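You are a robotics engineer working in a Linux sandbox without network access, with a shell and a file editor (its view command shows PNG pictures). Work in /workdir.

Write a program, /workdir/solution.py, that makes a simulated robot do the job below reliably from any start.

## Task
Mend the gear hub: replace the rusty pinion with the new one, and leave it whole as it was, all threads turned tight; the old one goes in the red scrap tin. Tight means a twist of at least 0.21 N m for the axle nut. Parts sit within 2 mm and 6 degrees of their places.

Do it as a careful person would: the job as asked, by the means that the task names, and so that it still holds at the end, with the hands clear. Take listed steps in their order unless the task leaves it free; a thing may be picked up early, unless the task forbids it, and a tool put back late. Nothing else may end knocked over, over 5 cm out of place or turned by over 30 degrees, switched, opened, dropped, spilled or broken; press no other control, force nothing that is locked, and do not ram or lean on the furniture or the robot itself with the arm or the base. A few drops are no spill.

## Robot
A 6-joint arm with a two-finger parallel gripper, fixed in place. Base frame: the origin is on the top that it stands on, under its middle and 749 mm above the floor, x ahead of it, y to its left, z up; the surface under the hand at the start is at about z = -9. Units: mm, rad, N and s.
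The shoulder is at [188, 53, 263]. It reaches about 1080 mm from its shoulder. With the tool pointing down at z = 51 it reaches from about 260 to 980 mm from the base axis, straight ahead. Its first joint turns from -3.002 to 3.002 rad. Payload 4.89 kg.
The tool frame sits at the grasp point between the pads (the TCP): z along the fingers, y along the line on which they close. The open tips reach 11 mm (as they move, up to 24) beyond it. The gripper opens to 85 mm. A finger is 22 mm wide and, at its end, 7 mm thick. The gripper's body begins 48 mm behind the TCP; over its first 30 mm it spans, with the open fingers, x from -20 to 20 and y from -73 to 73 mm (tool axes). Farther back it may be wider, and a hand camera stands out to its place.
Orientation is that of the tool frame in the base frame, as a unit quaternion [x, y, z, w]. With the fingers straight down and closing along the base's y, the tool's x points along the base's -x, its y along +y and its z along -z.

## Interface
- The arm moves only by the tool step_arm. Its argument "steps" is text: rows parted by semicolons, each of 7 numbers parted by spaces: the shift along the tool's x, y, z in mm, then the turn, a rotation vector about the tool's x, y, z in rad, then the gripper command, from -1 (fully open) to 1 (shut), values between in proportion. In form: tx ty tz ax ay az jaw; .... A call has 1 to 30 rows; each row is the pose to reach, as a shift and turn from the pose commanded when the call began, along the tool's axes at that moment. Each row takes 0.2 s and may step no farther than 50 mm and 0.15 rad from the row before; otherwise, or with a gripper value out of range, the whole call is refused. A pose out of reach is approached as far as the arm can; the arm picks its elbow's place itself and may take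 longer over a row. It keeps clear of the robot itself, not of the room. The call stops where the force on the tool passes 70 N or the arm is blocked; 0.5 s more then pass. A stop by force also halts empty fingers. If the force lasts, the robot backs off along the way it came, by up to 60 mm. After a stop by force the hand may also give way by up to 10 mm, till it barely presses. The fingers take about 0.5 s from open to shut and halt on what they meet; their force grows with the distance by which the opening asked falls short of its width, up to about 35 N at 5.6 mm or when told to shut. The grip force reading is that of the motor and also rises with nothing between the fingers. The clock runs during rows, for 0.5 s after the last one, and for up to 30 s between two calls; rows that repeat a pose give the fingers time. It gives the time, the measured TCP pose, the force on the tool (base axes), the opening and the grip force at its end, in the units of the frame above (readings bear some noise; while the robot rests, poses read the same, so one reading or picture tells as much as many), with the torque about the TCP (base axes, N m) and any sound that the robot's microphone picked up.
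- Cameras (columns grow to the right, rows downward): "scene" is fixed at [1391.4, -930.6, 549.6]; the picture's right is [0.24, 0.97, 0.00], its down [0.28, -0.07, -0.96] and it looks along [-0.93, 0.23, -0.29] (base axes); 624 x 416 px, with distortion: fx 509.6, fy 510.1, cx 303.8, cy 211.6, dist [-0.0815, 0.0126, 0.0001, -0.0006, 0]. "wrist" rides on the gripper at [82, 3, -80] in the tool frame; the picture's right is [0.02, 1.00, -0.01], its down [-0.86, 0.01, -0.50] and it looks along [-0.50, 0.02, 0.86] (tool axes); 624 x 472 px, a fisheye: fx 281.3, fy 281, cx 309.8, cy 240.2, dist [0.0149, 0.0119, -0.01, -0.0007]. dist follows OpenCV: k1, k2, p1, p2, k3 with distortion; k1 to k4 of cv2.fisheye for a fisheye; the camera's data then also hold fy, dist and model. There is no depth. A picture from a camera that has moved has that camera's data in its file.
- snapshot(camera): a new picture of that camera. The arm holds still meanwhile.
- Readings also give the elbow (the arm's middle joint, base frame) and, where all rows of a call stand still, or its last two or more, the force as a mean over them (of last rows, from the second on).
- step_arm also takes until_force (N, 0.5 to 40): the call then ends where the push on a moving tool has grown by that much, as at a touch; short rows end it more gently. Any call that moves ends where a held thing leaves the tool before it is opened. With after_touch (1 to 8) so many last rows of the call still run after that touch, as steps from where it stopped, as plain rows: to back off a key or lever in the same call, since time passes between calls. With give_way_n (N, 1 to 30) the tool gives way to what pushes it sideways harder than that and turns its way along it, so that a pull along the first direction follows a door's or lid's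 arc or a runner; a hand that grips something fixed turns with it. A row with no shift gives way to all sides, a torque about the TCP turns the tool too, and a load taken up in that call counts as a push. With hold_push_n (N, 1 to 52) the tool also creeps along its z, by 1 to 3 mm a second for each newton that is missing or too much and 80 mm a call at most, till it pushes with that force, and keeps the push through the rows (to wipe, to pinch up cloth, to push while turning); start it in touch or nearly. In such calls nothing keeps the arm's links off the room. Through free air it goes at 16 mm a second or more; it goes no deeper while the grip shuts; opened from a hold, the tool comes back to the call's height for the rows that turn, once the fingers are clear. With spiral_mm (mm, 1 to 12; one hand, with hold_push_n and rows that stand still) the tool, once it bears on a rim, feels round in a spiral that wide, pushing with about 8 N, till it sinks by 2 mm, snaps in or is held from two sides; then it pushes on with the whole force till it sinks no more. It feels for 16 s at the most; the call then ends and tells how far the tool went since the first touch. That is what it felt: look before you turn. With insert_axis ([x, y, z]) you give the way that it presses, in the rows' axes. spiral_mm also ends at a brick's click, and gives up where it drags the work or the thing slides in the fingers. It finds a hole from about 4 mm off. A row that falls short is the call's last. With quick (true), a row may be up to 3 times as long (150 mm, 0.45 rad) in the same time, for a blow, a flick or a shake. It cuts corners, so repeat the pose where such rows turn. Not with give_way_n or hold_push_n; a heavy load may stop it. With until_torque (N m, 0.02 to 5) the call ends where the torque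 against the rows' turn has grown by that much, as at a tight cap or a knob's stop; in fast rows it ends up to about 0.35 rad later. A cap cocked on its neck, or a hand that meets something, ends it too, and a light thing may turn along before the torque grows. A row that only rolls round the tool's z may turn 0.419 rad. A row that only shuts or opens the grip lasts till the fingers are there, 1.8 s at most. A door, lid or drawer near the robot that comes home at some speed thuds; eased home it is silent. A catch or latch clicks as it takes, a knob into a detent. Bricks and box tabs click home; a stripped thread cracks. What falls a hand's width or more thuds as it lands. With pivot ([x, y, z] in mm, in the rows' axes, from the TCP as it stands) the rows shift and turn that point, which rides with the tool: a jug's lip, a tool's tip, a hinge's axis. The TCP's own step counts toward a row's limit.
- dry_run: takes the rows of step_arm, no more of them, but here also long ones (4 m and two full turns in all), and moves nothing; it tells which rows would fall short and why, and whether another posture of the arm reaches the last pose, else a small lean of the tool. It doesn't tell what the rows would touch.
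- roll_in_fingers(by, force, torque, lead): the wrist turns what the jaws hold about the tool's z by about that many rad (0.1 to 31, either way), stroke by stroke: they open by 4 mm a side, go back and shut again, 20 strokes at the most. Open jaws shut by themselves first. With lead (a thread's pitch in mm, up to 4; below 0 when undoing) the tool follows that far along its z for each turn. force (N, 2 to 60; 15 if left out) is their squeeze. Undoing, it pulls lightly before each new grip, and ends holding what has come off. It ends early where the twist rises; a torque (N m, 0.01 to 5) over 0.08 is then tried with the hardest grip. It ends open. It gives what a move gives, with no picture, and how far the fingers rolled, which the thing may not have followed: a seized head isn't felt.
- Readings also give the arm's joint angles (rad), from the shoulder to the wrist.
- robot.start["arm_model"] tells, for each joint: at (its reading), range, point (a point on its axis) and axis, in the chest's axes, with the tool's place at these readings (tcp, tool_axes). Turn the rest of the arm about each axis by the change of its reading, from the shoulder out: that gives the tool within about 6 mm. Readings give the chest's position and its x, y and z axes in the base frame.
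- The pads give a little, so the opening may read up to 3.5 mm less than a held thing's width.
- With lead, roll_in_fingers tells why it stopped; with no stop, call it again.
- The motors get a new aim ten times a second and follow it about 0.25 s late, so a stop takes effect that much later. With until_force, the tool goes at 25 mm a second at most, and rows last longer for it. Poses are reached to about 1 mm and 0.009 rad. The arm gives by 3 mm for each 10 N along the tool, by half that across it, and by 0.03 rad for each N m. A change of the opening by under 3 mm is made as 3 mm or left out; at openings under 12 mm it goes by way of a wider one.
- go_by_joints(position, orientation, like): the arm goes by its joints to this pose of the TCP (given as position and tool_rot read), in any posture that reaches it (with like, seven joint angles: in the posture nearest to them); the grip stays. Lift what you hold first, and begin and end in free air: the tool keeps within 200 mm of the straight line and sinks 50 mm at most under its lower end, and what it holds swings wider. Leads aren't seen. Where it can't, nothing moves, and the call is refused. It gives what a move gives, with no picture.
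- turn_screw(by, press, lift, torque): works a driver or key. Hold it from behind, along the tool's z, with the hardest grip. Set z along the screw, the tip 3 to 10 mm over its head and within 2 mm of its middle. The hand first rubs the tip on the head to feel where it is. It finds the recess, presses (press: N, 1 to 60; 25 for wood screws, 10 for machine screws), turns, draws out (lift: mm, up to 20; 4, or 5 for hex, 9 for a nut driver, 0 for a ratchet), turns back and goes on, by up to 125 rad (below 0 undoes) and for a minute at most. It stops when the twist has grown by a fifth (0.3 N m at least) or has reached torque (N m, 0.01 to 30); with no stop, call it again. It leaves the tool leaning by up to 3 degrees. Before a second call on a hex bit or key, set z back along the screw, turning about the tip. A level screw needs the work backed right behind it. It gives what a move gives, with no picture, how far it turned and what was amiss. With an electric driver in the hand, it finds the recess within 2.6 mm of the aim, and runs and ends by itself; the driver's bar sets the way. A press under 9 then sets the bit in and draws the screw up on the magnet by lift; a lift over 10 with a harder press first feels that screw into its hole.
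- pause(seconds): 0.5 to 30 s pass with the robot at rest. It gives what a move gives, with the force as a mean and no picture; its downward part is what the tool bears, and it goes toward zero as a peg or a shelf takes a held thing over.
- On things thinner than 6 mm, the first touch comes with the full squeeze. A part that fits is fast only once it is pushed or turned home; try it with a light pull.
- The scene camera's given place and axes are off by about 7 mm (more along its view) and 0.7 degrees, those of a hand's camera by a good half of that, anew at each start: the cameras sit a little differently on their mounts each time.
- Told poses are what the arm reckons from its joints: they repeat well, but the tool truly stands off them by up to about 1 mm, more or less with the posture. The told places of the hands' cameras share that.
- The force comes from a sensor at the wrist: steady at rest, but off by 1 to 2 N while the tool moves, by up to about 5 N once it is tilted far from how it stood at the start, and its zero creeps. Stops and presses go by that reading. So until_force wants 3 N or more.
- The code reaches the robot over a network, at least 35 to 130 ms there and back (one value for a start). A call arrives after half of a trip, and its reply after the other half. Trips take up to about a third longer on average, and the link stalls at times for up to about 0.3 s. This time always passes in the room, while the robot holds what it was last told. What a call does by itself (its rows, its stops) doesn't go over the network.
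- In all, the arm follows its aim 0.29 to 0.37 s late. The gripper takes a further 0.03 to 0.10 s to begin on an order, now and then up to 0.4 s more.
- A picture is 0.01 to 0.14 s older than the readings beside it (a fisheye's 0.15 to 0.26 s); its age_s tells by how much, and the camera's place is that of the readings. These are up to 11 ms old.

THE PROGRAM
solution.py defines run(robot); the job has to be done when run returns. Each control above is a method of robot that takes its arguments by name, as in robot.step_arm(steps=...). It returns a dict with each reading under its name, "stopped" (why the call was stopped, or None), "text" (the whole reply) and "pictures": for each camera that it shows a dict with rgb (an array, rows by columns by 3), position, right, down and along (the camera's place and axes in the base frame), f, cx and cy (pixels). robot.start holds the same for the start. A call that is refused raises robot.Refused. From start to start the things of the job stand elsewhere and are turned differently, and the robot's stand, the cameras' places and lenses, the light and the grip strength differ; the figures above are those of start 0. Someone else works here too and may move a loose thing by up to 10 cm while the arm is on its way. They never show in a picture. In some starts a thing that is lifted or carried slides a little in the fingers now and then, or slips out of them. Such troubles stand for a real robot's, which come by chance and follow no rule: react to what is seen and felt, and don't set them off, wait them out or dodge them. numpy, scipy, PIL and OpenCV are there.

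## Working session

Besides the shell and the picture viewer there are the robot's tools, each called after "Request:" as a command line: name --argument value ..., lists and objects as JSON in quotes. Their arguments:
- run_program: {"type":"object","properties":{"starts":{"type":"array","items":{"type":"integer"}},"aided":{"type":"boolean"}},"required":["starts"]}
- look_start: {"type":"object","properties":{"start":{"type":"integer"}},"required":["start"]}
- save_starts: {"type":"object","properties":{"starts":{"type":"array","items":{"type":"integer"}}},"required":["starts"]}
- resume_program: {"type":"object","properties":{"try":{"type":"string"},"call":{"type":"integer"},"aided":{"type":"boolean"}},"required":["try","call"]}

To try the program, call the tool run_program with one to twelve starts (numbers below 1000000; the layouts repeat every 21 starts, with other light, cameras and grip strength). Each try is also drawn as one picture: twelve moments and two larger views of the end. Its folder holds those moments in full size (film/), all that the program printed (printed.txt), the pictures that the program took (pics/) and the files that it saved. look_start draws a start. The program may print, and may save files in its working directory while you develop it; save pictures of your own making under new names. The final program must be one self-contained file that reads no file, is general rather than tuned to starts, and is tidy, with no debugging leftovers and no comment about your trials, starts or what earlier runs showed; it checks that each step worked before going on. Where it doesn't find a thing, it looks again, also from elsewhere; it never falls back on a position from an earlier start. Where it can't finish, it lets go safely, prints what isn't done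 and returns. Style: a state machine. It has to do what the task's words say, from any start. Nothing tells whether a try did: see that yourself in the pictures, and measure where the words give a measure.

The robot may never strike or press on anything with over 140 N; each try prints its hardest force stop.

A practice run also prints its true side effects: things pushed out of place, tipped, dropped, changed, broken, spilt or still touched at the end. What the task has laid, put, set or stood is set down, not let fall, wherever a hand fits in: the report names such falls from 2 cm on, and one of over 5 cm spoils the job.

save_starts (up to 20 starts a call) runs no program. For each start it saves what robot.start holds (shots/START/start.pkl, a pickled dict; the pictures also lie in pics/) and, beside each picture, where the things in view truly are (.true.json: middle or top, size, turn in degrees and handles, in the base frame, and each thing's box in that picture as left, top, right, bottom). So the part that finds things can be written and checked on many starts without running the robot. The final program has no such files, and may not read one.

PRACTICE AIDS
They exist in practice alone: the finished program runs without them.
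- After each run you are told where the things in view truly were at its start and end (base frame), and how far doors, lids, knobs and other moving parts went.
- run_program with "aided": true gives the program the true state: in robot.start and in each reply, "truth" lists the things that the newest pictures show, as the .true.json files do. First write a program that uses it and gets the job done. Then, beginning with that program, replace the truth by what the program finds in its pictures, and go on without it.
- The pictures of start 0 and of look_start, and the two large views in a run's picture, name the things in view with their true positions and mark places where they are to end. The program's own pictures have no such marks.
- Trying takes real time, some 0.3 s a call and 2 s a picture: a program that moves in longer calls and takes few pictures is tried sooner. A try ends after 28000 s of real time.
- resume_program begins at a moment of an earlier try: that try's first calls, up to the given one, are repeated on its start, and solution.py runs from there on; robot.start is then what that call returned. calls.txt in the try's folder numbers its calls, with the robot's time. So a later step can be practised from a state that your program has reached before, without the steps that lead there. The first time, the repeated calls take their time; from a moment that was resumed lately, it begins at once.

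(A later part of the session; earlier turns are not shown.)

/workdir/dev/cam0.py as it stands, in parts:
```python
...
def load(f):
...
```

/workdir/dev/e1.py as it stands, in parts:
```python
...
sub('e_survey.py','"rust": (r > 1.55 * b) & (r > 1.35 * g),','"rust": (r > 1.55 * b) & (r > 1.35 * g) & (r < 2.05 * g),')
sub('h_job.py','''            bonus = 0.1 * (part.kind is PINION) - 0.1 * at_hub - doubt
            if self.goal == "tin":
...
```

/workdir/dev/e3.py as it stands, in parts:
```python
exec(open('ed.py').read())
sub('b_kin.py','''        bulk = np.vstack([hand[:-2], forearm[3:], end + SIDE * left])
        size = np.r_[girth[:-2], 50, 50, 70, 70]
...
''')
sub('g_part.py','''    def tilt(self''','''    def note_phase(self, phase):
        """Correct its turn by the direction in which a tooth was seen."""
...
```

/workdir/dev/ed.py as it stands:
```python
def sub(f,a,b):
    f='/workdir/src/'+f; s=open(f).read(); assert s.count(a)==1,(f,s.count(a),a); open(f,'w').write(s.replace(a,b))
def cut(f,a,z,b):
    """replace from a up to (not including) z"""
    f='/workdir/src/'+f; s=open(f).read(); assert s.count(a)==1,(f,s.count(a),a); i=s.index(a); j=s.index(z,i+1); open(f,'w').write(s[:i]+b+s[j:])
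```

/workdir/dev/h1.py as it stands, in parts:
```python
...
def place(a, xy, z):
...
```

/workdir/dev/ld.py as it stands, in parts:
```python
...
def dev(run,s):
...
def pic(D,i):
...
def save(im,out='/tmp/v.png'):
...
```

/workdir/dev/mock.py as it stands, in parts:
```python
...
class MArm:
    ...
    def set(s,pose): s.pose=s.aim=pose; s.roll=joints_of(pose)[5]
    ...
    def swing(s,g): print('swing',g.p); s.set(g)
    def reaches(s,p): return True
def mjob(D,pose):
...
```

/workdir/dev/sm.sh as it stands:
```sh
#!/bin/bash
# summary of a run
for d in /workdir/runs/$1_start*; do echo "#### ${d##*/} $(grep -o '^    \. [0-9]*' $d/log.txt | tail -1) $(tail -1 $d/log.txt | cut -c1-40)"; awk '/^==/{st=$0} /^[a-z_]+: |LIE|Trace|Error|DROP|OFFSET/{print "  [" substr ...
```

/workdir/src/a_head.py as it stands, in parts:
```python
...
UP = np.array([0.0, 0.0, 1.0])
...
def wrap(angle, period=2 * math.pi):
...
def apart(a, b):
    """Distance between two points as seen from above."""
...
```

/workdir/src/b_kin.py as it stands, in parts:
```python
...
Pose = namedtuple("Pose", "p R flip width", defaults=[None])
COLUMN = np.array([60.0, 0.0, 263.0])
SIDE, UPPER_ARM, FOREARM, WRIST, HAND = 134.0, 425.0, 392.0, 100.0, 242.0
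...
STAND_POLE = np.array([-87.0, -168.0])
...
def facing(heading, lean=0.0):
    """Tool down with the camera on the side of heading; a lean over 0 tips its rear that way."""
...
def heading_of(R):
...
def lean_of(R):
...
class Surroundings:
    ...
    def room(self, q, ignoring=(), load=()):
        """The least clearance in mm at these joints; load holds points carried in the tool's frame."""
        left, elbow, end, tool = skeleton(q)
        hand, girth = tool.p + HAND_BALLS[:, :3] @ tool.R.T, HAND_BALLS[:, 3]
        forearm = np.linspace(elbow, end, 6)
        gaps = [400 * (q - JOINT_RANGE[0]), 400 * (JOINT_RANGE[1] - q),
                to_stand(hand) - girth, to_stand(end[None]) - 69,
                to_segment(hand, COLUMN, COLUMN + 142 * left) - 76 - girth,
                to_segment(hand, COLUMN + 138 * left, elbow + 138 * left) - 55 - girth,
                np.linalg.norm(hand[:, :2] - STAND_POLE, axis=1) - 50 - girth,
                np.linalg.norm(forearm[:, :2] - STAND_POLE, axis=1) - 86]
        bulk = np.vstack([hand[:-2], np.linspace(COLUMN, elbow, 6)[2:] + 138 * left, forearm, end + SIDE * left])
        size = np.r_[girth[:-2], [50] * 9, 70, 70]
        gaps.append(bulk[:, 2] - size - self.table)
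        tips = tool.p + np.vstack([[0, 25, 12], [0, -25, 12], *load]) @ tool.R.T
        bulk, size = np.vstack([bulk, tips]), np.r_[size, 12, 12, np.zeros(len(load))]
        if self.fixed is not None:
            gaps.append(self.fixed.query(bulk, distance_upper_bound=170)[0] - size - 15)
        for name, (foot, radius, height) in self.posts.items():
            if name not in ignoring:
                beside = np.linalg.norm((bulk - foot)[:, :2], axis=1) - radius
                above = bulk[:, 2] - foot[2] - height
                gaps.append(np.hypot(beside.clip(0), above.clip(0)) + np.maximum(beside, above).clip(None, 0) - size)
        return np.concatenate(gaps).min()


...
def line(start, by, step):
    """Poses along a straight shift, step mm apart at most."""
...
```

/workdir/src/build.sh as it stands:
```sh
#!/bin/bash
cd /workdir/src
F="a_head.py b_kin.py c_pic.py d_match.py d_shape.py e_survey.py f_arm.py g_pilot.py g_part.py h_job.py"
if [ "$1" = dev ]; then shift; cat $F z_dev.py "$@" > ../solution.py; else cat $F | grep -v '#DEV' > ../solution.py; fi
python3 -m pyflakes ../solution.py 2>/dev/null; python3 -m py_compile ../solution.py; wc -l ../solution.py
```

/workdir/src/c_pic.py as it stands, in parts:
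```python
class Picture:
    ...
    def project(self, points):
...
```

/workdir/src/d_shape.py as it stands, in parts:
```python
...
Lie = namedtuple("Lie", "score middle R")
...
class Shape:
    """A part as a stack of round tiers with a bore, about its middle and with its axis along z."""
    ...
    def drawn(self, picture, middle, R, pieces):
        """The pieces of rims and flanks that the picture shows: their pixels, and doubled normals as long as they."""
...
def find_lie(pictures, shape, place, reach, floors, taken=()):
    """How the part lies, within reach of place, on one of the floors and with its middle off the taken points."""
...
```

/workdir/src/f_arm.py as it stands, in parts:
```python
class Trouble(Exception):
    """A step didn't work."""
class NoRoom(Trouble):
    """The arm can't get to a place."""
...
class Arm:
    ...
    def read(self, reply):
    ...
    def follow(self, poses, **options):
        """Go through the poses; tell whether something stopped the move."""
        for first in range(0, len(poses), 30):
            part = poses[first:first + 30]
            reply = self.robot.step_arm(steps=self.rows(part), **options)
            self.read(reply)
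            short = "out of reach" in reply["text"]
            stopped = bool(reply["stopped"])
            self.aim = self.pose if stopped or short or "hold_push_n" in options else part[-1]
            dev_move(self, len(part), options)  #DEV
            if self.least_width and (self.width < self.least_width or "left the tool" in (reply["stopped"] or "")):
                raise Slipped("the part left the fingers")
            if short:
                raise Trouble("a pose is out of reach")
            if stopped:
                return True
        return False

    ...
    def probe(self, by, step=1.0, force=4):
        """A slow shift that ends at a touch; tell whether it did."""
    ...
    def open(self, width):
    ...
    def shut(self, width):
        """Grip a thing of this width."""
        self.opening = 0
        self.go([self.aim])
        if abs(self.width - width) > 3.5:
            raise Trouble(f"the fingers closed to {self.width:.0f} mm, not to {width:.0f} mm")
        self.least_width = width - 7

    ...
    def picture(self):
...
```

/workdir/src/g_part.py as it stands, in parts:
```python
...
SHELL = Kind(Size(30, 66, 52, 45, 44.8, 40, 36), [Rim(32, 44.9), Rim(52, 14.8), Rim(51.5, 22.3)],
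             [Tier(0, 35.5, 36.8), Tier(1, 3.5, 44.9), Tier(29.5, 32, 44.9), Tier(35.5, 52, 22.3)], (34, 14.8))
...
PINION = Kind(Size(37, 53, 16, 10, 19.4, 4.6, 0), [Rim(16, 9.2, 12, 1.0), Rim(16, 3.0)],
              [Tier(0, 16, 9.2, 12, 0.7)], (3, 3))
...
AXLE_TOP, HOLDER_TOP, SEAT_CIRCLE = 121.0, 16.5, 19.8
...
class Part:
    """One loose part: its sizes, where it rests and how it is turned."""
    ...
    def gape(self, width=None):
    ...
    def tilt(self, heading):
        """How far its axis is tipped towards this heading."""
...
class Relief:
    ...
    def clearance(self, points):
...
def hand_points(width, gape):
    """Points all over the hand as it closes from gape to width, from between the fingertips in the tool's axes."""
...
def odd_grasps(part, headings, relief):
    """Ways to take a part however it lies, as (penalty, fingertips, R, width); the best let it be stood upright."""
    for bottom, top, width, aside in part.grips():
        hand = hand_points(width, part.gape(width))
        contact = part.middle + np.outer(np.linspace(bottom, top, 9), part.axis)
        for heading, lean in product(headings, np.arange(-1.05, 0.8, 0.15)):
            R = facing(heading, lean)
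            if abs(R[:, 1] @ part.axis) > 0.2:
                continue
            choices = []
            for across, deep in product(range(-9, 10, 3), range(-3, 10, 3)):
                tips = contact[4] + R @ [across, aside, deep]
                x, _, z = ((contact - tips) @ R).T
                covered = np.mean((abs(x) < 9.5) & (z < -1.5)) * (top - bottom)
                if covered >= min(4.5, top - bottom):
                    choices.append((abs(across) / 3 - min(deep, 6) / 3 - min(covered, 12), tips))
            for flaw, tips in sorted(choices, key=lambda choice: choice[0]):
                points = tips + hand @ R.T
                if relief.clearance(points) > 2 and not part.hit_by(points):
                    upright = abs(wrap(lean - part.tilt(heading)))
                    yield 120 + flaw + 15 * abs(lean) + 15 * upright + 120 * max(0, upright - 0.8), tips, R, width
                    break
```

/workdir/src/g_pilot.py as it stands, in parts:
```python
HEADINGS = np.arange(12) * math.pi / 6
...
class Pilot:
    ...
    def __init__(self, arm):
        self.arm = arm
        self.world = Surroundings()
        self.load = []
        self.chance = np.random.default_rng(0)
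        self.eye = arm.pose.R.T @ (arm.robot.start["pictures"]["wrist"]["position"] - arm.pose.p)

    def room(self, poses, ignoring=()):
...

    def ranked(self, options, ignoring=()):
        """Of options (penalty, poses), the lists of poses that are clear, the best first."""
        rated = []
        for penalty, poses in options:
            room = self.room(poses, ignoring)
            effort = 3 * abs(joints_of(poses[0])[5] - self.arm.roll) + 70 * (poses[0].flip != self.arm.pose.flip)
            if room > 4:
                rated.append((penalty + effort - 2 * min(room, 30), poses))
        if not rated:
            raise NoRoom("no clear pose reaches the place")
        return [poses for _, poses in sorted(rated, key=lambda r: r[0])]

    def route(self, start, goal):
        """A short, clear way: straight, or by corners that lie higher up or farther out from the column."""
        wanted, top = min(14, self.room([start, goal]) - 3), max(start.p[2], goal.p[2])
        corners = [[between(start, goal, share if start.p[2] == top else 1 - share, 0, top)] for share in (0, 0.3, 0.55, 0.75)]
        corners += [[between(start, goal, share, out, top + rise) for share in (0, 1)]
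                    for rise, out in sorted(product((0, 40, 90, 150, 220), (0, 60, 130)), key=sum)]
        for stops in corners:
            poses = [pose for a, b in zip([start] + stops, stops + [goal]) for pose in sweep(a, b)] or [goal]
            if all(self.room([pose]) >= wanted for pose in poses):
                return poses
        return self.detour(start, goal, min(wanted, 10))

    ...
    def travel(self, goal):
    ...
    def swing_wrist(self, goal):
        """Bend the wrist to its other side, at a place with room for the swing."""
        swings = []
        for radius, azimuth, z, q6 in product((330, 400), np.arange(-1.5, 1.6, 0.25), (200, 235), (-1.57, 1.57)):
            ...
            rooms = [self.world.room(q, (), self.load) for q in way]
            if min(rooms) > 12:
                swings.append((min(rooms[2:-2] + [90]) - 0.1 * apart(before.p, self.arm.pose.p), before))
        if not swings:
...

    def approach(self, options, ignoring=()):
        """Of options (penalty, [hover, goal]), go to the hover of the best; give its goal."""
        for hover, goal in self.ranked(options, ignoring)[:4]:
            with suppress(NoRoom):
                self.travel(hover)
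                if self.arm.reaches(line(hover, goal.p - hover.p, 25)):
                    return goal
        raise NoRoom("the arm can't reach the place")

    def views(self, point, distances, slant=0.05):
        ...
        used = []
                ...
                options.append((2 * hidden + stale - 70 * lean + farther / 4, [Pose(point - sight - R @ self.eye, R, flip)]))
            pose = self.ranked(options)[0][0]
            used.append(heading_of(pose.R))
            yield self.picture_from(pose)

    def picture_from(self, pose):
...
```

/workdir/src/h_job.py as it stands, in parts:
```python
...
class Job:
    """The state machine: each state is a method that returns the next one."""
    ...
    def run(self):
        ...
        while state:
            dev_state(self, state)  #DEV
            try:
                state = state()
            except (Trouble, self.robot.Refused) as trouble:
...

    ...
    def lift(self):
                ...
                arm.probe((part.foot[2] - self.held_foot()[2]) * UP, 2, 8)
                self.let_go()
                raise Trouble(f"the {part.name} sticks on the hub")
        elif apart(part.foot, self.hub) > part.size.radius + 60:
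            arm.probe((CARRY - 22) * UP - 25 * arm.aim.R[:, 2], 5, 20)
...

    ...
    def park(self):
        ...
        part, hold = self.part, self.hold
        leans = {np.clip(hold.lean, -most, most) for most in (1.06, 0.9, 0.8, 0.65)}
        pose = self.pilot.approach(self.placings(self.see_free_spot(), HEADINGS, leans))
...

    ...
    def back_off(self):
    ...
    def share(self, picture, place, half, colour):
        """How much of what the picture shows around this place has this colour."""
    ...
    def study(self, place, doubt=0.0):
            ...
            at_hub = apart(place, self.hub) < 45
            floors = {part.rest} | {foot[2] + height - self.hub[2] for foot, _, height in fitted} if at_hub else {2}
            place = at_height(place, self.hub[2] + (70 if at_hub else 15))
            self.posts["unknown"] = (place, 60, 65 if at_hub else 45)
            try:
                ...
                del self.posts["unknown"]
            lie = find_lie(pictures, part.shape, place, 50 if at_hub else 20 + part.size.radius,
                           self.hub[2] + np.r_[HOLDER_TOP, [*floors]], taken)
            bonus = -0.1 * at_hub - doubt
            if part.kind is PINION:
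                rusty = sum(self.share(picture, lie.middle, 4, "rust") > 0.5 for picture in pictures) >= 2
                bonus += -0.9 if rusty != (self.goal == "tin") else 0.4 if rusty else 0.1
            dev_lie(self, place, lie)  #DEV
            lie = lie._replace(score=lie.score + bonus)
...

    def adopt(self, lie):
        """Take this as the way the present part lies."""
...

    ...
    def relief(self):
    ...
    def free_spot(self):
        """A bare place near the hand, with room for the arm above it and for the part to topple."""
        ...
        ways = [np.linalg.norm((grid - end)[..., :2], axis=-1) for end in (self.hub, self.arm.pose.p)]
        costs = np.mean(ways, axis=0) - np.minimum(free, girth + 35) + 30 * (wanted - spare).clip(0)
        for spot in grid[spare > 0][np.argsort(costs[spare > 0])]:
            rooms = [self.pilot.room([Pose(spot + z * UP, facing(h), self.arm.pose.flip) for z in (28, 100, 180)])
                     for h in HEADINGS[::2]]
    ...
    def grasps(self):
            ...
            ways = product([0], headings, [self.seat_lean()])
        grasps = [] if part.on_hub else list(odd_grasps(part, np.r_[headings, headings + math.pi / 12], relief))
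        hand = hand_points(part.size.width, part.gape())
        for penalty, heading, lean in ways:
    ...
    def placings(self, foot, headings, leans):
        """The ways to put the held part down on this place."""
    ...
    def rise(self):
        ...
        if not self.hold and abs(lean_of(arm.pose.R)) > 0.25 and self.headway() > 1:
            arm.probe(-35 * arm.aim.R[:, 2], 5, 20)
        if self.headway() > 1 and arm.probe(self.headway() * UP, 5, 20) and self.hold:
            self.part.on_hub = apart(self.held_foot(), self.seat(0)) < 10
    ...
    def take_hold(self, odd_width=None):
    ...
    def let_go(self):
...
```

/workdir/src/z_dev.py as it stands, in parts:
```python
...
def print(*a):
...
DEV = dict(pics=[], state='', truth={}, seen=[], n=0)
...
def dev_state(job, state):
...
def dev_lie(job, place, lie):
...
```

View /tmp/v.png

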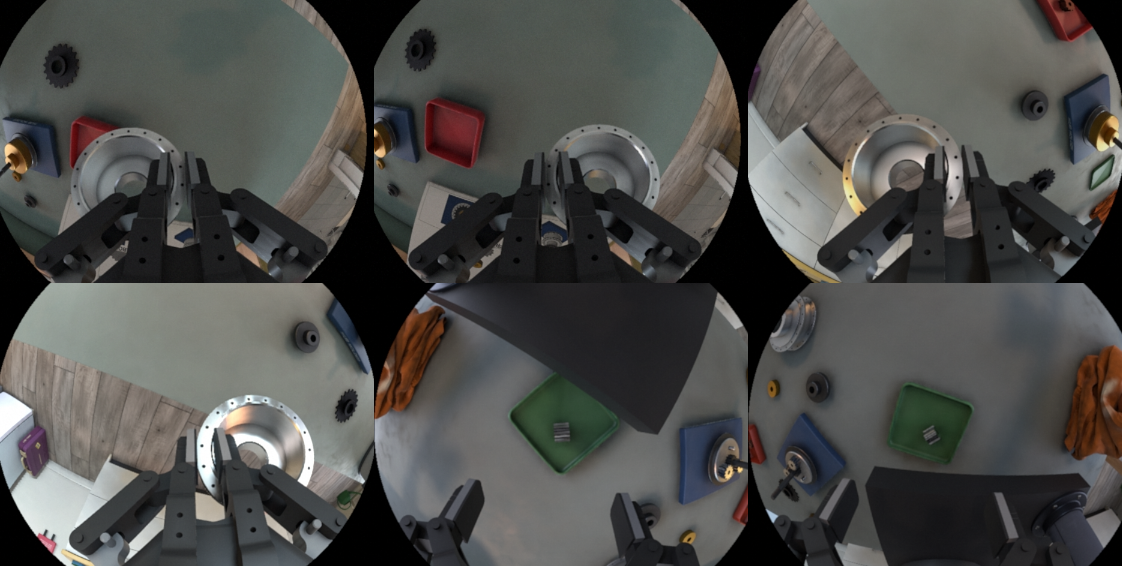

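```bash
cd /workdir/dev && cat > e2.py <<'E'
exec(open('ed.py').read())
# upper arm against the pole
sub('b_kin.py','''        forearm = np.linspace(elbow, end, 6)
''','''        upper_arm, forearm = np.linspace(COLUMN, elbow, 6)[2:] + 138 * left, np.linspace(elbow, end, 6)
''')
sub('b_kin.py','''                np.linalg.norm(forearm[:, :2] - STAND_POLE, axis=1) - 86]
        bulk = np.vstack([hand[:-2], np.linspace(COLUMN, elbow, 6)[2:] + 138 * left, forearm, end + SIDE * left])
''','''                np.linalg.norm(upper_arm[:, :2] - STAND_POLE, axis=1) - 106,
                np.linalg.norm(forearm[:, :2] - STAND_POLE, axis=1) - 86]
        bulk = np.vstack([hand[:-2], upper_arm, forearm, end + SIDE * left])
''')
sub('f_arm.py','raise Trouble("a pose is out of reach")','raise NoRoom("a pose is out of reach")')
sub('f_arm.py','if abs(self.width - width) > 3.5:','if abs(self.width - width) > max(3.5, 0.09 * width):')
# variation
sub('g_pilot.py','''        self.chance = np.random.default_rng(0)
''','''        self.chance = np.random.default_rng(0)
        self.unrest = 0
''')
sub('g_pilot.py','''    def ranked(self''','''    def whim(self, shape=None):
        """A random cost that grows with the unrest, so that a choice that keeps failing isn't repeated."""
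        return self.chance.uniform(0, self.unrest, shape)

    def ranked(self''')
sub('g_pilot.py','penalty + effort - 2 * min(room, 30), poses))','penalty + effort + self.whim() - 2 * min(room, 30), poses))')
sub('g_pilot.py','if all(self.room([pose]) >= wanted for pose in poses):','if self.whim() < 50 and all(self.room([pose]) >= wanted for pose in poses):')
cut('g_pilot.py','                swings.append((min(rooms[2:-2]','    def approach','''                swings.append((0.1 * apart(before.p, self.arm.pose.p) + self.whim() - min(rooms[2:-2] + [90]), before))
        for _, before in sorted(swings, key=lambda swing: swing[0])[:8]:
            with suppress(NoRoom, self.arm.robot.Refused):
                self.travel(before)
                return self.arm.swing(before._replace(flip=goal.flip))
        raise NoRoom("no room to swing the wrist over")

''')
sub('g_pilot.py','''            pose = self.ranked(options)[0][0]
            used.append(heading_of(pose.R))
            yield self.picture_from(pose)
''','''            used.append(heading_of(self.approach(options).R))
            yield self.arm.picture()
''')
sub('g_pilot.py','''        """Of options (penalty, [hover, goal]), go to the hover of the best; give its goal."""
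        for hover, goal in self.ranked(options, ignoring)[:4]:
            with suppress(NoRoom):
                self.travel(hover)
                if self.arm.reaches(line(hover, goal.p - hover.p, 25)):
                    return goal
''','''        """Of options (penalty, poses), go to the first pose of the best; give its last."""
        for poses in self.ranked(options, ignoring)[:4]:
            hover, goal = poses[0], poses[-1]
            with suppress(NoRoom):
                self.travel(hover)
                if goal is hover or self.arm.reaches(line(hover, goal.p - hover.p, 25)):
                    return goal
''')
sub('h_job.py','''            dev_state(self, state)  #DEV
''','''            dev_state(self, state)  #DEV
            self.pilot.unrest = 20 * max(0, self.setbacks - 3)
''')
sub('h_job.py','''+ 30 * (wanted - spare).clip(0)
''','''+ 30 * (wanted - spare).clip(0)
        costs += 5 * self.pilot.whim(costs.shape)
''')
# give up with open fingers
sub('h_job.py','''                self.let_go()
            self.rise()
        except''','''                self.let_go()
            self.back_off()
        except''')
# inverted shell
sub('g_part.py','np.arange(-1.05, 0.8, 0.15)','np.linspace(-1.05, 1, 15)')
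sub('g_part.py','''                    upright = abs(wrap(lean - part.tilt(heading)))
                    yield 120 + flaw + 15 * abs(lean) + 15 * upright + 120 * max(0, upright - 0.8), tips, R, width
''','''                    upright = wrap(lean - part.tilt(heading))
                    short = max(0, upright - 0.8, -upright - (1.2 if aside else 0.8))
                    yield 120 + flaw + 15 * abs(lean) + 15 * abs(upright) + (400 if aside else 120) * short, tips, R, width
''')
sub('h_job.py','for most in (1.06, 0.9, 0.8, 0.65)}','for most in (1.27, 1.18, 1.06, 0.9, 0.8, 0.65)}')
sub('h_job.py','''            arm.probe(-35 * arm.aim.R[:, 2], 5, 20)
''','''            arm.probe(-(70 if abs(lean_of(arm.pose.R)) > 1.1 else 35) * arm.aim.R[:, 2], 5, 20)
''')
s=open('/workdir/src/g_part.py').read().rstrip('\n')+'''


def face_grasps(part, headings, relief):
    """Ways to take a pinion or nut that lies on its side by its faces, to get it out of a tight place."""
    hand = hand_points(part.size.height, part.gape(part.size.height))
    for heading, lean, higher in product(headings, np.linspace(-1, 0.75, 8), (0, 3)):
        R = facing(heading, lean)
        tips = part.middle + 4 * R[:, 2] + higher * UP
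        if len(part.kind.tiers) == 1 and abs(R[:, 1] @ part.axis) > 0.95 and relief.clearance(tips + hand @ R.T) > 1:
            yield 400 + 15 * abs(lean) + higher, tips, R, part.size.height


'''
open('/workdir/src/g_part.py','w').write(s)
sub('h_job.py','''        grasps = [] if part.on_hub else list(odd_grasps(part, np.r_[headings, headings + math.pi / 12], relief))
''','''        finer = np.r_[headings, headings + math.pi / 12]
        grasps = [] if part.on_hub else [*odd_grasps(part, finer, relief), *face_grasps(part, finer, relief)]
''')
E
python3 e2.py; cat > t12.py <<'E'
exec(open('mock.py').read())
def setup(run,s,name,kind,goal):
    D=dev(run,s)
    J=mjob(D,Pose(*D['pics'][-1]['hand'])); J.pilot.unrest=0; J.stack=[]; J.seat_angle=0.5; J.hold=None
    part=Part(name,kind,J.scale,False); J.plan=[(part,goal)]; J.posts.pop(name,None)
    return D,J,part
def show(J,part):
    try:
        r=J.pilot.ranked(list(J.grasps())); g=r[0][-1]
        print('   n',len(r),'width',g.width,'lean %.2f'%lean_of(g.R),'head %.0f'%math.degrees(heading_of(g.R)),'room %.0f'%J.pilot.room(r[0]))
        J.arm.set(g); J.take_hold(g.width); hold=J.hold
        leans = {np.clip(hold.lean, -most, most) for most in (1.27, 1.18, 1.06, 0.9, 0.8, 0.65)}
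        spot=J.free_spot()
        p=J.pilot.ranked(list(J.placings(spot,HEADINGS,leans)))[0]
        print('   hold lean %.2f'%hold.lean,'release %.2f'%lean_of(p[-1].R),'room %.0f'%J.pilot.room(p),(spot-J.hub).round())
        J.hold=None; J.pilot.load=[]
    except NoRoom as e: print('   ',e)
if __name__=='__main__':
  for run,s,name,kind in ((23,22,'new pinion',PINION),(23,32,'shell',SHELL),(23,18,'shell',SHELL)):
    D,J,part=setup(run,s,name,kind,'hub')
    L=[x for x in D['seen'] if x[0]=='lie' and x[1]==name and x[4][0]>(0.25 if kind is PINION else 0.9)]
    for x in L[:12 if kind is PINION else 2]:
        J.adopt(Lie(*x[4])); print(s,part.foot,part.axis); show(J,part)
E
python3 t12.py
```

```text
22 [  89.09 -259.29    3.22] [0. 0. 1.]
   n 85 width None lean 0.19 head -61 room 12
   hold lean 0.19 release 0.19 room 33 [-120. -210.    0.]
22 [ 100.69 -255.49   10.63] [0.77 0.64 0.01]
   n 58 width 16.182027256727974 lean 0.50 head -65 room 31
   hold lean 2.02 release 0.65 room 31 [-135. -240.    0.]
22 [ 102.84 -256.58   -0.27] [0.75 0.66 0.04]
   n 35 width 16.182027256727974 lean 0.50 head -64 room 36
   hold lean 1.93 release 0.65 room 32 [-135. -240.    0.]
22 [  98.99 -250.53   -0.73] [0.79 0.61 0.08]
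   n 31 width 16.182027256727974 lean 0.50 head -68 room 32
   hold lean 1.78 release 0.65 room 32 [-135. -240.    0.]
22 [  95.03 -245.37    5.88] [0.78 0.63 0.01]
   n 46 width 16.182027256727974 lean 0.50 head -66 room 26
   hold lean 2.05 release 0.65 room 31 [-135. -240.    0.]
22 [  95.14 -245.5     5.52] [-0.78 -0.62  0.01]
   n 46 width 16.182027256727974 lean 0.50 head -67 room 26
   hold lean -1.05 release -0.90 room 29 [-120. -210.    0.]
22 [  99.83 -250.99   -2.02] [0.81 0.58 0.02]
   n 28 width 16.182027256727974 lean 0.50 head -70 room 34
   hold lean 1.99 release 0.65 room 32 [-135. -240.    0.]
22 [  96.49 -246.13    1.34] [0.78 0.62 0.02]
   n 35 width 16.182027256727974 lean 0.50 head -67 room 28
   hold lean 1.97 release 0.65 room 32 [-135. -240.    0.]
22 [  89.51 -232.09    1.66] [0.79 0.62 0.01]
   n 6 width 16.182027256727974 lean 0.75 head -67 room 22
   hold lean 2.28 release 0.65 room 32 [-135. -240.    0.]
22 [  91.06 -233.65   -0.71] [0.78 0.62 0.03]
   n 2 width 16.182027256727974 lean 0.75 head -66 room 23
   hold lean 2.22 release 0.65 room 32 [-135. -240.    0.]
22 [  89.62 -231.02    1.05] [0.78 0.62 0.02]
   n 4 width 16.182027256727974 lean 0.50 head -66 room 12
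   hold lean 1.98 release 0.65 room 32 [-135. -240.    0.]
22 [  91.91 -231.94   -1.99] [0.81 0.59 0.08]
    no clear pose reaches the place
32 [ 379.73 -341.69   -9.59] [-0. -0. -1.]
   n 518 width 13.053303901413564 lean 1.00 head 195 room 21
   hold lean -2.14 release -1.18 room 24 [195. 270.   0.]
32 [621.19  57.13  -9.21] [-0. -0. -1.]
   n 1407 width 13.053303901413564 lean 1.00 head 255 room 22
   hold lean -2.14 release -1.18 room 24 [300. 225.   0.]
18 [-53.14 518.5  -10.3 ] [-0. -0. -1.]
   n 1398 width 13.98065559955866 lean 1.00 head 45 room 25
   hold lean -2.14 release -1.18 room 27 [-195.  255.    0.]
18 [-127.94  693.13  -10.31] [-0. -0. -1.]
   n 1036 width 13.98065559955866 lean 1.00 head 45 room 25
   hold lean -2.14 release -1.18 room 27 [-195.  255.    0.]
```

```bash
cd /workdir/dev; cat > t13.py <<'E'
exec(open('mock.py').read())
rows=[]
for s,i in ((24,52),(33,72),(18,31)):
    D=dev(23,s)
    x=[x for x in D['seen'] if x[0]=='lie' and x[2]==i][0]; lie=Lie(*x[4])
    sh=Shape(PINION.tiers,PINION.bores,D['scale']); row=[]
    for k in range(4):
        P=pic(D,i+k); u,v=P.project(lie.middle).round().astype(int)
        im=cv2.resize(P.rgb[v-35:v+35,u-35:u+35],None,fx=4,fy=4,interpolation=cv2.INTER_CUBIC)
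        if k%2:
          px,_=sh.drawn(P,lie.middle,lie.R,sh.toothed)
          for p in px: cv2.circle(im,(int((p.real-u+35.5)*4),int((p.imag-v+35.5)*4)),0,(255,0,0),-1)
        row.append(im)
    rows.append(np.hstack(row))
save(np.vstack(rows))
E
python3 t13.py
```

```text
(no output)
```

View /tmp/v.png

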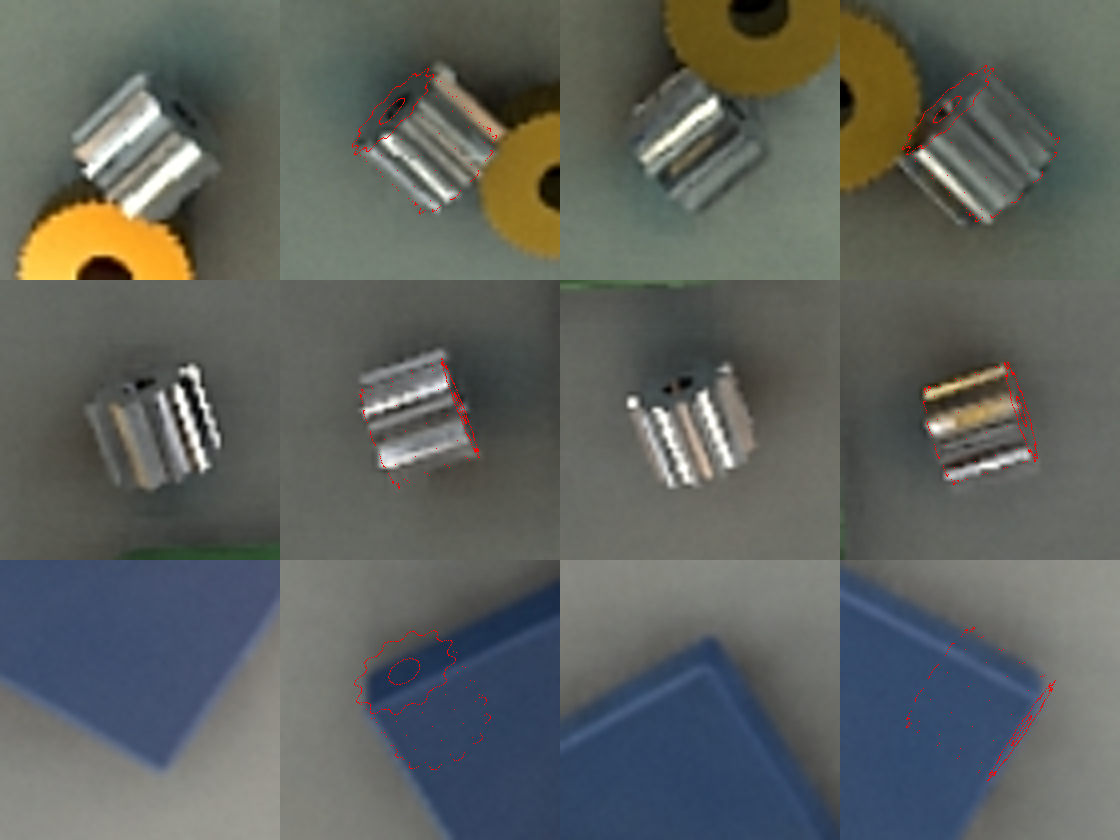

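```bash
cd /workdir/dev && cat > e3.py <<'E'
exec(open('ed.py').read())
cut('h_job.py','            lie = find_lie(pictures','            dev_lie(self','''            lie = find_lie(pictures, part.shape, place, 50 if at_hub else 20 + part.size.radius,
                           self.hub[2] + np.array([*floors]), taken)
            bonus = (self.colour_score(pictures, lie.middle) if part.kind is PINION else 0) - 0.1 * at_hub - doubt
''')
sub('h_job.py','''if at_hub else {2}
''','''if at_hub else {2}
            floors |= {HOLDER_TOP} if apart(place, self.hub) < 160 else set()
''')
sub('h_job.py','''    def adopt(self, lie):''','''    def colour_score(self, pictures, place):
        """How much the colours at this place speak for the pinion that is looked for."""
        def looks(colour, times):
            return sum(self.share(picture, place, 4, colour) > 0.5 for picture in pictures) >= times

        if self.goal == "tin":
            return 0.4 if looks("rust", 2) else -0.9
        return -0.9 if looks("rust", 2) else -0.15 if any(looks(c, 3) for c in ("blue", "green", "red")) else 0.15

    def adopt(self, lie):''')
E
python3 e3.py; cat > t14.py <<'E'
exec(open('mock.py').read())
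import glob
for d in sorted(glob.glob('/workdir/runs/02[0-3]_start*')):
    D=pickle.load(open(d+'/dev.pkl','rb'))
    J=Job.__new__(Job); J.grey=D['grey']; out=[]
    for x in D['seen']:
        if x[0]=='lie' and 'pinion' in x[1]:
            J.plan=[(None,'tin' if 'rusty' in x[1] else 'hub')]; lie=Lie(*x[4])
            t=D['pics'][x[2]+3]['truth'].get(x[1]); ok=t and np.linalg.norm(lie.middle-t['centre'])<11
            c=J.colour_score([pic(D,x[2]+k) for k in range(4)],lie.middle)
            if ok or lie.score+c>0.12: out.append('%s%s%.2f%+.2f'%(x[1][0],'T' if ok else 'F' if t else '?',lie.score,c))
    if out: print(d[-11:],*out)
E
python3 t14.py
```

```text
/020_start1 nT0.13+0.15
020_start10 nT0.36+0.15 nT0.52+0.15 nT0.09+0.15 nT0.08+0.15 nT0.29+0.15 nF0.09+0.15
020_start11 nT0.35+0.15
/020_start3 nF0.02+0.15
021_start12 nT0.44+0.15
021_start13 nT0.44+0.15
021_start19 nT0.38+0.15
/021_start2 nT0.37+0.15
/021_start7 nT0.37+0.15
/021_start8 rT0.06+0.40 rF-0.11+0.40 rF-0.05+0.40 rT0.11+0.40 rF-0.13+0.40 rT0.03+0.40 rF-0.04+0.40 rF-0.12+0.40 rF-0.09+0.40 rF-0.06+0.40 rF0.07+0.40 rF-0.07+0.40 rT0.05+0.40 rF-0.07+0.40 rF-0.06+0.40
022_start29 rT0.30+0.40
023_start18 nF0.06+0.15 nT0.51+0.15
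023_start22 nT0.68+0.15 nT0.72+0.15 nT0.62+0.15 nT0.48+0.15 nT0.63+0.15 nT0.77+0.15 nT0.44+0.15 nT0.59+0.15 nT0.29+0.15 nT0.39+0.15 nT0.28+0.15 nT0.37+0.15 nT0.27+0.15 nT0.35+0.15 nT0.40+0.15 nF-0.02+0.15 nT0.32+0.15 nT0.43+0.15 nT0.33+0.15 nT0.32+0.15 nT0.37+0.15 nT0.40+0.15 nT0.47+0.15
023_start24 nT0.11+0.15 nT0.39+0.15
023_start33 nT0.13+0.15 nF0.01+0.15 nT0.13+0.15 nT0.42+0.15
023_start37 nT0.49+0.15
```

```bash
cd /workdir/src && ./build.sh dev y_drop.py
```

```text
1858 ../solution.py
```

Request:
run_program --starts '[16,17,18,22,24,32]' --aided true

```text
start 16: the program ran to its end; ended at 3184 s after 1489 calls; force stops 0; side effects: none; picture: runs/024_start16/film.png
truly, at the start (base frame, mm): hub holder middle [255.0, -504.0, 57.0], turned 138.0 degrees; new pinion middle [38.0, -416.0, 8.0], turned 40.0 degrees; hub shell middle [255.0, -504.0, 53.0], turned 138.0 degrees; sprocket middle [255.0, -504.0, 92.0], turned 138.0 degrees; axle nut middle [255.0, -504.0, 104.0], turned 138.0 degrees; hub scrap top [325.0, -654.0, 0.0], turned 124.0 degrees
truly, at the end (base frame, mm): hub holder middle [255.0, -504.0, 57.0], turned 138.0 degrees; hub shell middle [256.0, -503.0, 53.0], turned 136.0 degrees; sprocket middle [256.0, -503.0, 92.0], turned 138.0 degrees; axle nut middle [255.0, -504.0, 104.0], turned 125.0 degrees; rusty pinion middle [327.0, -659.0, 8.0], turned 139.0 degrees; hub scrap top [330.0, -665.0, 0.0], turned 117.0 degrees; red scrap tin middle [330.0, -665.0, 11.0], turned 117.0 degrees; green spares dish middle [61.0, -431.0, 2.0], turned 110.0 degrees; leaflet middle [204.0, -861.0, 119.0], turned 125.0 degrees
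left [] clock 3184.3

start 17: the program ran to its end; ended at 2191 s after 1042 calls; force stops 0; side effects: hub nut on the floor; picture: runs/024_start17/film.png
truly, at the start (base frame, mm): hub holder middle [220.0, 402.0, 53.0], turned -118.0 degrees; new pinion middle [254.0, 170.0, 4.0], turned 54.0 degrees; hub shell middle [220.0, 402.0, 49.0], turned -118.0 degrees; sprocket middle [220.0, 402.0, 89.0], turned -118.0 degrees; axle nut middle [220.0, 402.0, 101.0], turned -118.0 degrees; hub scrap top [318.0, 599.0, -4.0], turned -110.0 degrees; reamer middle [790.0, 63.0, 315.0], turned to -0.0 degrees (shut 0.0, open 360.0); citrus press middle [791.0, 69.0, 272.0], turned 170.0 degrees; press arm middle [784.0, 27.0, 523.0], turned to 74.8 degrees (shut 0.0, open 75.0); orange half middle [782.0, 382.0, 174.0], turned -46.0 degrees; orange dish middle [818.0, 376.0, 159.0], turned -10.0 degrees; orange half middle [853.0, 369.0, 174.0], turned 25.0 degrees; green spares dish middle [250.0, 195.0, -2.0], turned -94.0 degrees
truly, at the end (base frame, mm): hub holder middle [220.0, 402.0, 53.0], turned -118.0 degrees; hub shell middle [221.0, 401.0, 49.0], turned -118.0 degrees; sprocket carrier middle [221.0, 403.0, 81.0], turned -118.0 degrees; sprocket middle [221.0, 403.0, 89.0], turned -118.0 degrees; rusty pinion middle [319.0, 600.0, 4.0], turned -120.0 degrees; hub scrap top [318.0, 599.0, -4.0], turned -110.0 degrees; green spares dish middle [250.0, 195.0, -2.0], turned -94.0 degrees; orange t-shirt middle [266.0, -123.0, 27.0], its own corners (two of the hem, then the upper outer ends) [[204.0, -94.0, -7.0], [271.0, -98.0, -7.0], [276.0, -189.0, 12.0], [225.0, -50.0, -7.0]], the middle of its top edge [355.0, -172.0, -7.0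], 16% lying open; red scrap tin middle [318.0, 599.0, 6.0], turned -110.0 degrees
truly, parts that move: reamer turns from 0 (shut) to 360 (open) degrees: -0 at the start, -0 to -0 on the way, -0 at the end; press arm turns from 0 (shut) to 75 (open) degrees: 74.8 at the start, 74.8 to 74.8 on the way, 74.8 at the end
left [('nut', 'hub')] clock 2191.2

start 18: the program ran to its end; ended at 1360 s after 701 calls; force stops 0; side effects: none; picture: runs/024_start18/film.png
truly, at the start (base frame, mm): hub holder middle [144.0, 466.0, 57.0], turned -93.0 degrees; new pinion middle [202.0, 225.0, 4.0], turned -163.0 degrees; hub shell middle [144.0, 466.0, 53.0], turned -93.0 degrees; sprocket middle [144.0, 466.0, 96.0], turned -93.0 degrees; axle nut middle [144.0, 466.0, 109.0], turned -93.0 degrees; hub scrap top [157.0, 689.0, -5.0], turned -86.0 degrees; reamer middle [755.0, 229.0, 326.0], turned to -0.0 degrees (shut 0.0, open 360.0); citrus press middle [755.0, 235.0, 280.0], turned -178.0 degrees; green spares dish middle [200.0, 238.0, -3.0], turned -92.0 degrees; orange half middle [674.0, 542.0, 173.0], turned -33.0 degrees; orange dish middle [713.0, 543.0, 158.0], turned 2.0 degrees
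truly, at the end (base frame, mm): hub holder middle [144.0, 466.0, 57.0], turned -93.0 degrees; hub shell middle [143.0, 465.0, 53.0], turned 168.0 degrees; sprocket middle [143.0, 465.0, 96.0], turned -94.0 degrees; axle nut middle [144.0, 466.0, 109.0], turned 157.0 degrees; rusty pinion middle [158.0, 690.0, 3.0], turned -91.0 degrees; hub scrap top [157.0, 689.0, -5.0], turned -86.0 degrees; red scrap tin middle [157.0, 689.0, 5.0], turned -86.0 degrees; green spares dish middle [200.0, 238.0, -3.0], turned -92.0 degrees; leaflet middle [403.0, 779.0, 119.0], turned -101.0 degrees
truly, parts that move: reamer turns from 0 (shut) to 360 (open) degrees: -0 at the start, -0 to -0 on the way, -0 at the end
left [] clock 1360.4

start 22: the program ran to its end; ended at 1000 s after 476 calls; force stops 0; side effects: none; picture: runs/024_start22/film.png
truly, at the start (base frame, mm): hub holder middle [322.0, -155.0, 57.0], turned -138.0 degrees; hub shell middle [322.0, -155.0, 53.0], turned -138.0 degrees; sprocket middle [322.0, -155.0, 93.0], turned -138.0 degrees; axle nut middle [322.0, -155.0, 105.0], turned 20.0 degrees; hub scrap top [541.0, -159.0, 1.0], turned -174.0 degrees; red scrap tin middle [541.0, -159.0, 11.0], turned -174.0 degrees
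truly, at the end (base frame, mm): hub holder middle [322.0, -155.0, 57.0], turned -138.0 degrees; hub shell middle [322.0, -154.0, 53.0], turned -138.0 degrees; sprocket carrier middle [322.0, -155.0, 85.0], turned -138.0 degrees; sprocket middle [322.0, -155.0, 93.0], turned -138.0 degrees; hub scrap top [541.0, -159.0, 1.0], turned -174.0 degrees; red scrap tin middle [541.0, -159.0, 11.0], turned -174.0 degrees; green spares dish middle [96.0, -242.0, 3.0], turned 166.0 degrees
left [('nut', 'table'), ('sprocket', 'table')] clock 999.2

start 24: the program ran to its end; ended at 1239 s after 647 calls; force stops 0; side effects: hub nut was dropped, not set down; hub sprocket was dropped, not set down; hub shell was dropped, not set down; picture: runs/024_start24/film.png
truly, at the start (base frame, mm): hub holder middle [371.0, -13.0, 61.0], turned -104.0 degrees; new pinion middle [184.0, -93.0, 9.0], turned 41.0 degrees; hub shell middle [371.0, -13.0, 56.0], turned -104.0 degrees; sprocket middle [371.0, -13.0, 99.0], turned -104.0 degrees; axle nut middle [371.0, -13.0, 112.0], turned -14.0 degrees; hub scrap top [275.0, 211.0, 0.0], turned -92.0 degrees; leaflet middle [702.0, 97.0, 126.0], turned -150.0 degrees; red scrap tin middle [275.0, 211.0, 11.0], turned -92.0 degrees
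truly, at the end (base frame, mm): hub holder middle [371.0, -13.0, 61.0], turned -104.0 degrees; hub shell middle [371.0, -13.0, 56.0], turned 61.0 degrees; sprocket middle [372.0, -13.0, 99.0], turned -104.0 degrees; axle nut middle [371.0, -13.0, 111.0], turned 151.0 degrees; rusty pinion middle [275.0, 211.0, 9.0], turned -60.0 degrees; hub scrap top [275.0, 211.0, 0.0], turned -92.0 degrees; green spares dish middle [176.0, -107.0, 2.0], turned -122.0 degrees; red scrap tin middle [275.0, 211.0, 11.0], turned -92.0 degrees; leaflet middle [702.0, 97.0, 126.0], turned -150.0 degrees; orange half middle [703.0, -267.0, 179.0], turned -77.0 degrees
truly, parts that move: reamer turns from 0 (shut) to 360 (open) degrees: 0 at the start, 0 to 0 on the way, 0 at the end
left [] clock 1239.4

start 32: the program ran to its end; ended at 571 s after 336 calls; force stops 0; side effects: none; picture: runs/024_start32/film.png
truly, at the start (base frame, mm): hub holder middle [349.0, -170.0, 53.0], turned -163.0 degrees; new pinion middle [48.0, -224.0, 4.0], turned -4.0 degrees; hub shell middle [349.0, -170.0, 49.0], turned -163.0 degrees; sprocket middle [349.0, -170.0, 88.0], turned -163.0 degrees; axle nut middle [349.0, -170.0, 100.0], turned -163.0 degrees; hub scrap top [506.0, -91.0, -4.0], turned -173.0 degrees; orange half middle [433.0, -622.0, 173.0], turned -115.0 degrees; orange dish middle [440.0, -658.0, 160.0], turned -80.0 degrees; orange half middle [446.0, -694.0, 173.0], turned -45.0 degrees; reamer middle [134.0, -742.0, 326.0], turned to 0.0 degrees (shut 0.0, open 360.0); citrus press middle [140.0, -741.0, 280.0], turned 100.0 degrees; drinking glass middle [393.0, -829.0, 208.0], turned -80.0 degrees; timer start button middle [529.0,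 -802.0, 174.0], slid to -0.0 (shut 0.0, open 3.0); press arm middle [96.0, -749.0, 548.0], turned to 74.8 degrees (shut 0.0, open 75.0); kitchen timer middle [510.0, -828.0, 162.0], turned 90.0 degrees; ten second button middle [529.0, -828.0, 174.0], slid to -0.0 (shut 0.0, open 3.0)
truly, at the end (base frame, mm): hub holder middle [349.0, -170.0, 53.0], turned -163.0 degrees; pinion middle [335.0, -185.0, 38.0], turned -163.0 degrees; pinion middle [368.0, -175.0, 38.0], turned -163.0 degrees; new pinion middle [54.0, -236.0, 4.0], turned -2.0 degrees; gear ring middle [513.0, 54.0, 11.0], turned -151.0 degrees; hub shell middle [214.0, -381.0, 18.0], turned 166.0 degrees; sprocket carrier middle [333.0, -381.0, 5.0], turned -93.0 degrees; sprocket middle [395.0, 9.0, -2.0], turned -134.0 degrees; axle nut middle [289.0, -305.0, -2.0], turned -91.0 degrees; rusty pinion middle [510.0, -92.0, 4.0], turned -150.0 degrees; hub scrap top [510.0, -91.0, -4.0], turned -172.0 degrees; green spares dish middle [68.0, -214.0, -2.0], turned -118.0 degrees; orange t-shirt middle [-215.0, -315.0, 29.0], its own corners (two of the hem, then the upper outer ends) [[-214.0, -248.0, -6.0], [-195.0, -311.0, -6.0], [-278.0, -345.0, 13.0], [-167.0, -252.0, -7.0]], the middle of its top edge [-236.0, -416.0, -6.0], 15% lying open
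truly, parts that move: reamer turns from 0 (shut) to 360 (open) degrees: 0 at the start, 0 to 0 on the way, 0 at the end; timer start button slides from 0 (shut) to 3 (open) mm: -0 at the start, -0 to -0 on the way, -0 at the end; press arm turns from 0 (shut) to 75 (open) degrees: 74.8 at the start, 74.8 to 74.8 on the way, 74.8 at the end; ten second button slides from 0 (shut) to 3 (open) mm: -0 at the start, -0 to -0 on the way, -0 at the end
left [('new pinion', 'hub'), ('gear ring', 'hub')] clock 570.9
```

```bash
cd /workdir/dev && ./sm.sh 024 200 > /tmp/sm.txt; awk '/####/{c=0} {c++} c<=24' /tmp/sm.txt | grep -v "LIE -0\|LIE 0.0" | cut -c1-120 | awk '/####/{s=$2} s~/16|22|32|18/'
```

```text
#### 024_start16     . 3184 The hub is mended: new pinion in, nut ti
   [park nut] down 2.01
   [locate sprocket]   seen 0.36 moved [ 0.   -0.57] phase 4.6 pic 17 [('sprocket
   [check_upright new pinion]   LIE 0.61 [ 89. 225.  10.] tilt 180 pic 33 true [ 88. 224.  11.] 0
   [check_seat new pinion] check_seat: the new pinion doesn't sit right
   [fit gear ring] DROP gear ring [ 49. -36. 137.]
   [fit gear ring] fit: dropped
   [search gear ring]   LIE 0.66 [ 68. -73.  30.] tilt 18 pic 46 true [ 68. -73.  31.] 18
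   [search gear ring]   LIE 0.71 [ 68. -73.  29.] tilt 18 pic 50 true [ 68. -73.  31.] 18
   [check_upright gear ring]   LIE 0.92 [ 210. -120.   19.] tilt 0 pic 55 true [ 210. -120.   21.] 0
   [fit shell] spiral
   [lift carrier] lift: the part left the fingers
   [search carrier]   LIE 0.74 [112. 146.  15.] tilt 1 pic 67 true [112. 146.  16.] 0
   [fit sprocket] DROP sprocket [  5.  -1. 137.]
   [fit sprocket] fit: dropped
   [search sprocket]   LIE 0.43 [-230.   75.    9.] tilt 95 pic 100 true [  2.  -1. 105.] 21
   [search sprocket]   LIE 0.33 [-174.   41.   32.] tilt 77 pic 112 true [  2.  -1. 105.] 21
   [search sprocket]   LIE 0.14 [-167.   37.   32.] tilt 90 pic 116 true [  2.  -1. 105.] 21
#### 024_start18     . 1360 The hub is mended: new pinion in, nut ti
   [park gear ring] DROP gear ring [ 39. -22. 147.]
   [park gear ring] park: dropped
   [search gear ring]   LIE 0.32 [ 0. -0. 36.] tilt 2 pic 24 true [135. -72.  26.] 139
   [search gear ring]   LIE 0.24 [ 0. -0. 35.] tilt 1 pic 28 true [135. -72.  26.] 139
   [search gear ring]   LIE 0.56 [135. -72.  27.] tilt 135 pic 40 true [135. -72.  26.] 139
   [park gear ring] down 2.74
   [check_upright gear ring]   LIE 0.85 [ 251. -111.   19.] tilt 1 pic 45 true [ 252. -111.   21.] 0
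   [fit new pinion] DROP new pinion [ 24. -73. 145.]
   [fit new pinion] fit: dropped
   [search new pinion]   LIE 0.67 [ 17. -64.  29.] tilt 1 pic 55 true [ 17. -64.  28.] 0
   [fit shell] DROP shell [-70.  21. 147.]
   [fit shell] fit: dropped
   [search shell]   LIE 0.30 [-3. -1. 33.] tilt 171 pic 68 true [-185.   19.   30.] 180
   [search shell]   LIE 0.50 [ 1.  1. 32.] tilt 176 pic 72 true [-185.   19.   30.] 180
   [search shell]   LIE 1.11 [-185.   20.   28.] tilt 180 pic 84 true [-185.   19.   30.] 180
   [park shell] down 7.72
   [check_upright shell] check_upright: the shell isn't in sight
   [search shell]   LIE 1.08 [-103.  265.   29.] tilt 180 pic 105 true [-103.  265.   30.] 180
   [check_upright shell]   LIE 0.12 [-238.  289.   28.] tilt 4 pic 110 true [-241.  279.   30.] 0
   [check_upright shell]   LIE 0.95 [-241.  279.   30.] tilt 0 pic 114 true [-241.  279.   30.] 0
#### 024_start22     . 999 Not done: nut to the table; sprocket to 
   [park nut] DROP nut [  4.  -2. 137.]
   [park nut] park: dropped
      3   [grasp nut] grasp: the fingers closed to 9 mm, not to 30 mm
   [search nut]   LIE 0.46 [ 304. -172.   16.] tilt 89 pic 34 true [ 303. -172.   16.] 90
   [drag nut] drag: no clear pose reaches the place
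   [search nut]   LIE 0.42 [ 304. -172.   16.] tilt 90 pic 38 true [ 303. -172.   16.] 90
   [search nut]   LIE 0.54 [ 304. -172.   15.] tilt 91 pic 50 true [ 303. -172.   16.] 90
   [drag nut] drag: no clear pose reaches the place
   [search nut]   LIE 0.50 [ 304. -172.   16.] tilt 90 pic 54 true [ 303. -172.   16.] 90
   [search nut]   LIE 0.50 [ 304. -172.   15.] tilt 91 pic 66 true [ 303. -172.   16.] 90
   [drag nut] drag: no clear pose reaches the place
   [search nut]   LIE 0.51 [ 304. -172.   16.] tilt 89 pic 70 true [ 303. -172.   16.] 90
   [search nut]   LIE 0.52 [ 304. -172.   16.] tilt 89 pic 82 true [ 303. -172.   16.] 90
   [drag nut] drag: no clear pose reaches the place
   [search nut]   LIE 0.54 [ 304. -172.   16.] tilt 90 pic 86 true [ 303. -172.   16.] 90
   [search nut]   LIE 0.53 [ 304. -172.   16.] tilt 91 pic 98 true [ 303. -172.   16.] 90
   [drag nut] drag: no clear pose reaches the place
   [search nut]   LIE 0.41 [ 304. -172.   14.] tilt 91 pic 102 true [ 303. -172.   16.] 90
   [search nut]   LIE 0.54 [ 304. -172.   15.] tilt 91 pic 114 true [ 303. -172.   16.] 90
   [drag nut] drag: no clear pose reaches the place
   [search nut]   LIE 0.52 [ 304. -172.   16.] tilt 91 pic 118 true [ 303. -172.   16.] 90
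   [search nut]   LIE 0.49 [ 304. -172.   16.] tilt 89 pic 130 true [ 303. -172.   16.] 90
#### 024_start32     . 571 Not done: new pinion to the hub; gear ri
   [park carrier] DROP carrier [ -6. -90. 127.]
   [park carrier] park: dropped
   [search carrier]   LIE 0.56 [ -6. -90.  14.] tilt 0 pic 20 true [ -7. -90.  14.] 0
   [park gear ring] DROP gear ring [ 69.  49. 136.]
   [park gear ring] park: dropped
   [search gear ring]   LIE 0.37 [94. 64. 38.] tilt 72 pic 29 true [95. 65. 39.] 69
   [search gear ring]   LIE 0.41 [94. 64. 38.] tilt 72 pic 33 true [95. 65. 39.] 69
   [search gear ring]   LIE 0.49 [94. 64. 38.] tilt 72 pic 45 true [95. 65. 39.] 69
   [check_upright gear ring]   LIE 0.76 [164. 224.  18.] tilt 0 pic 50 true [164. 224.  20.] 0
   [lift new pinion] lift: a pose is out of reach
     14   [back_off new pinion] back_off: a pose is out of reach
```

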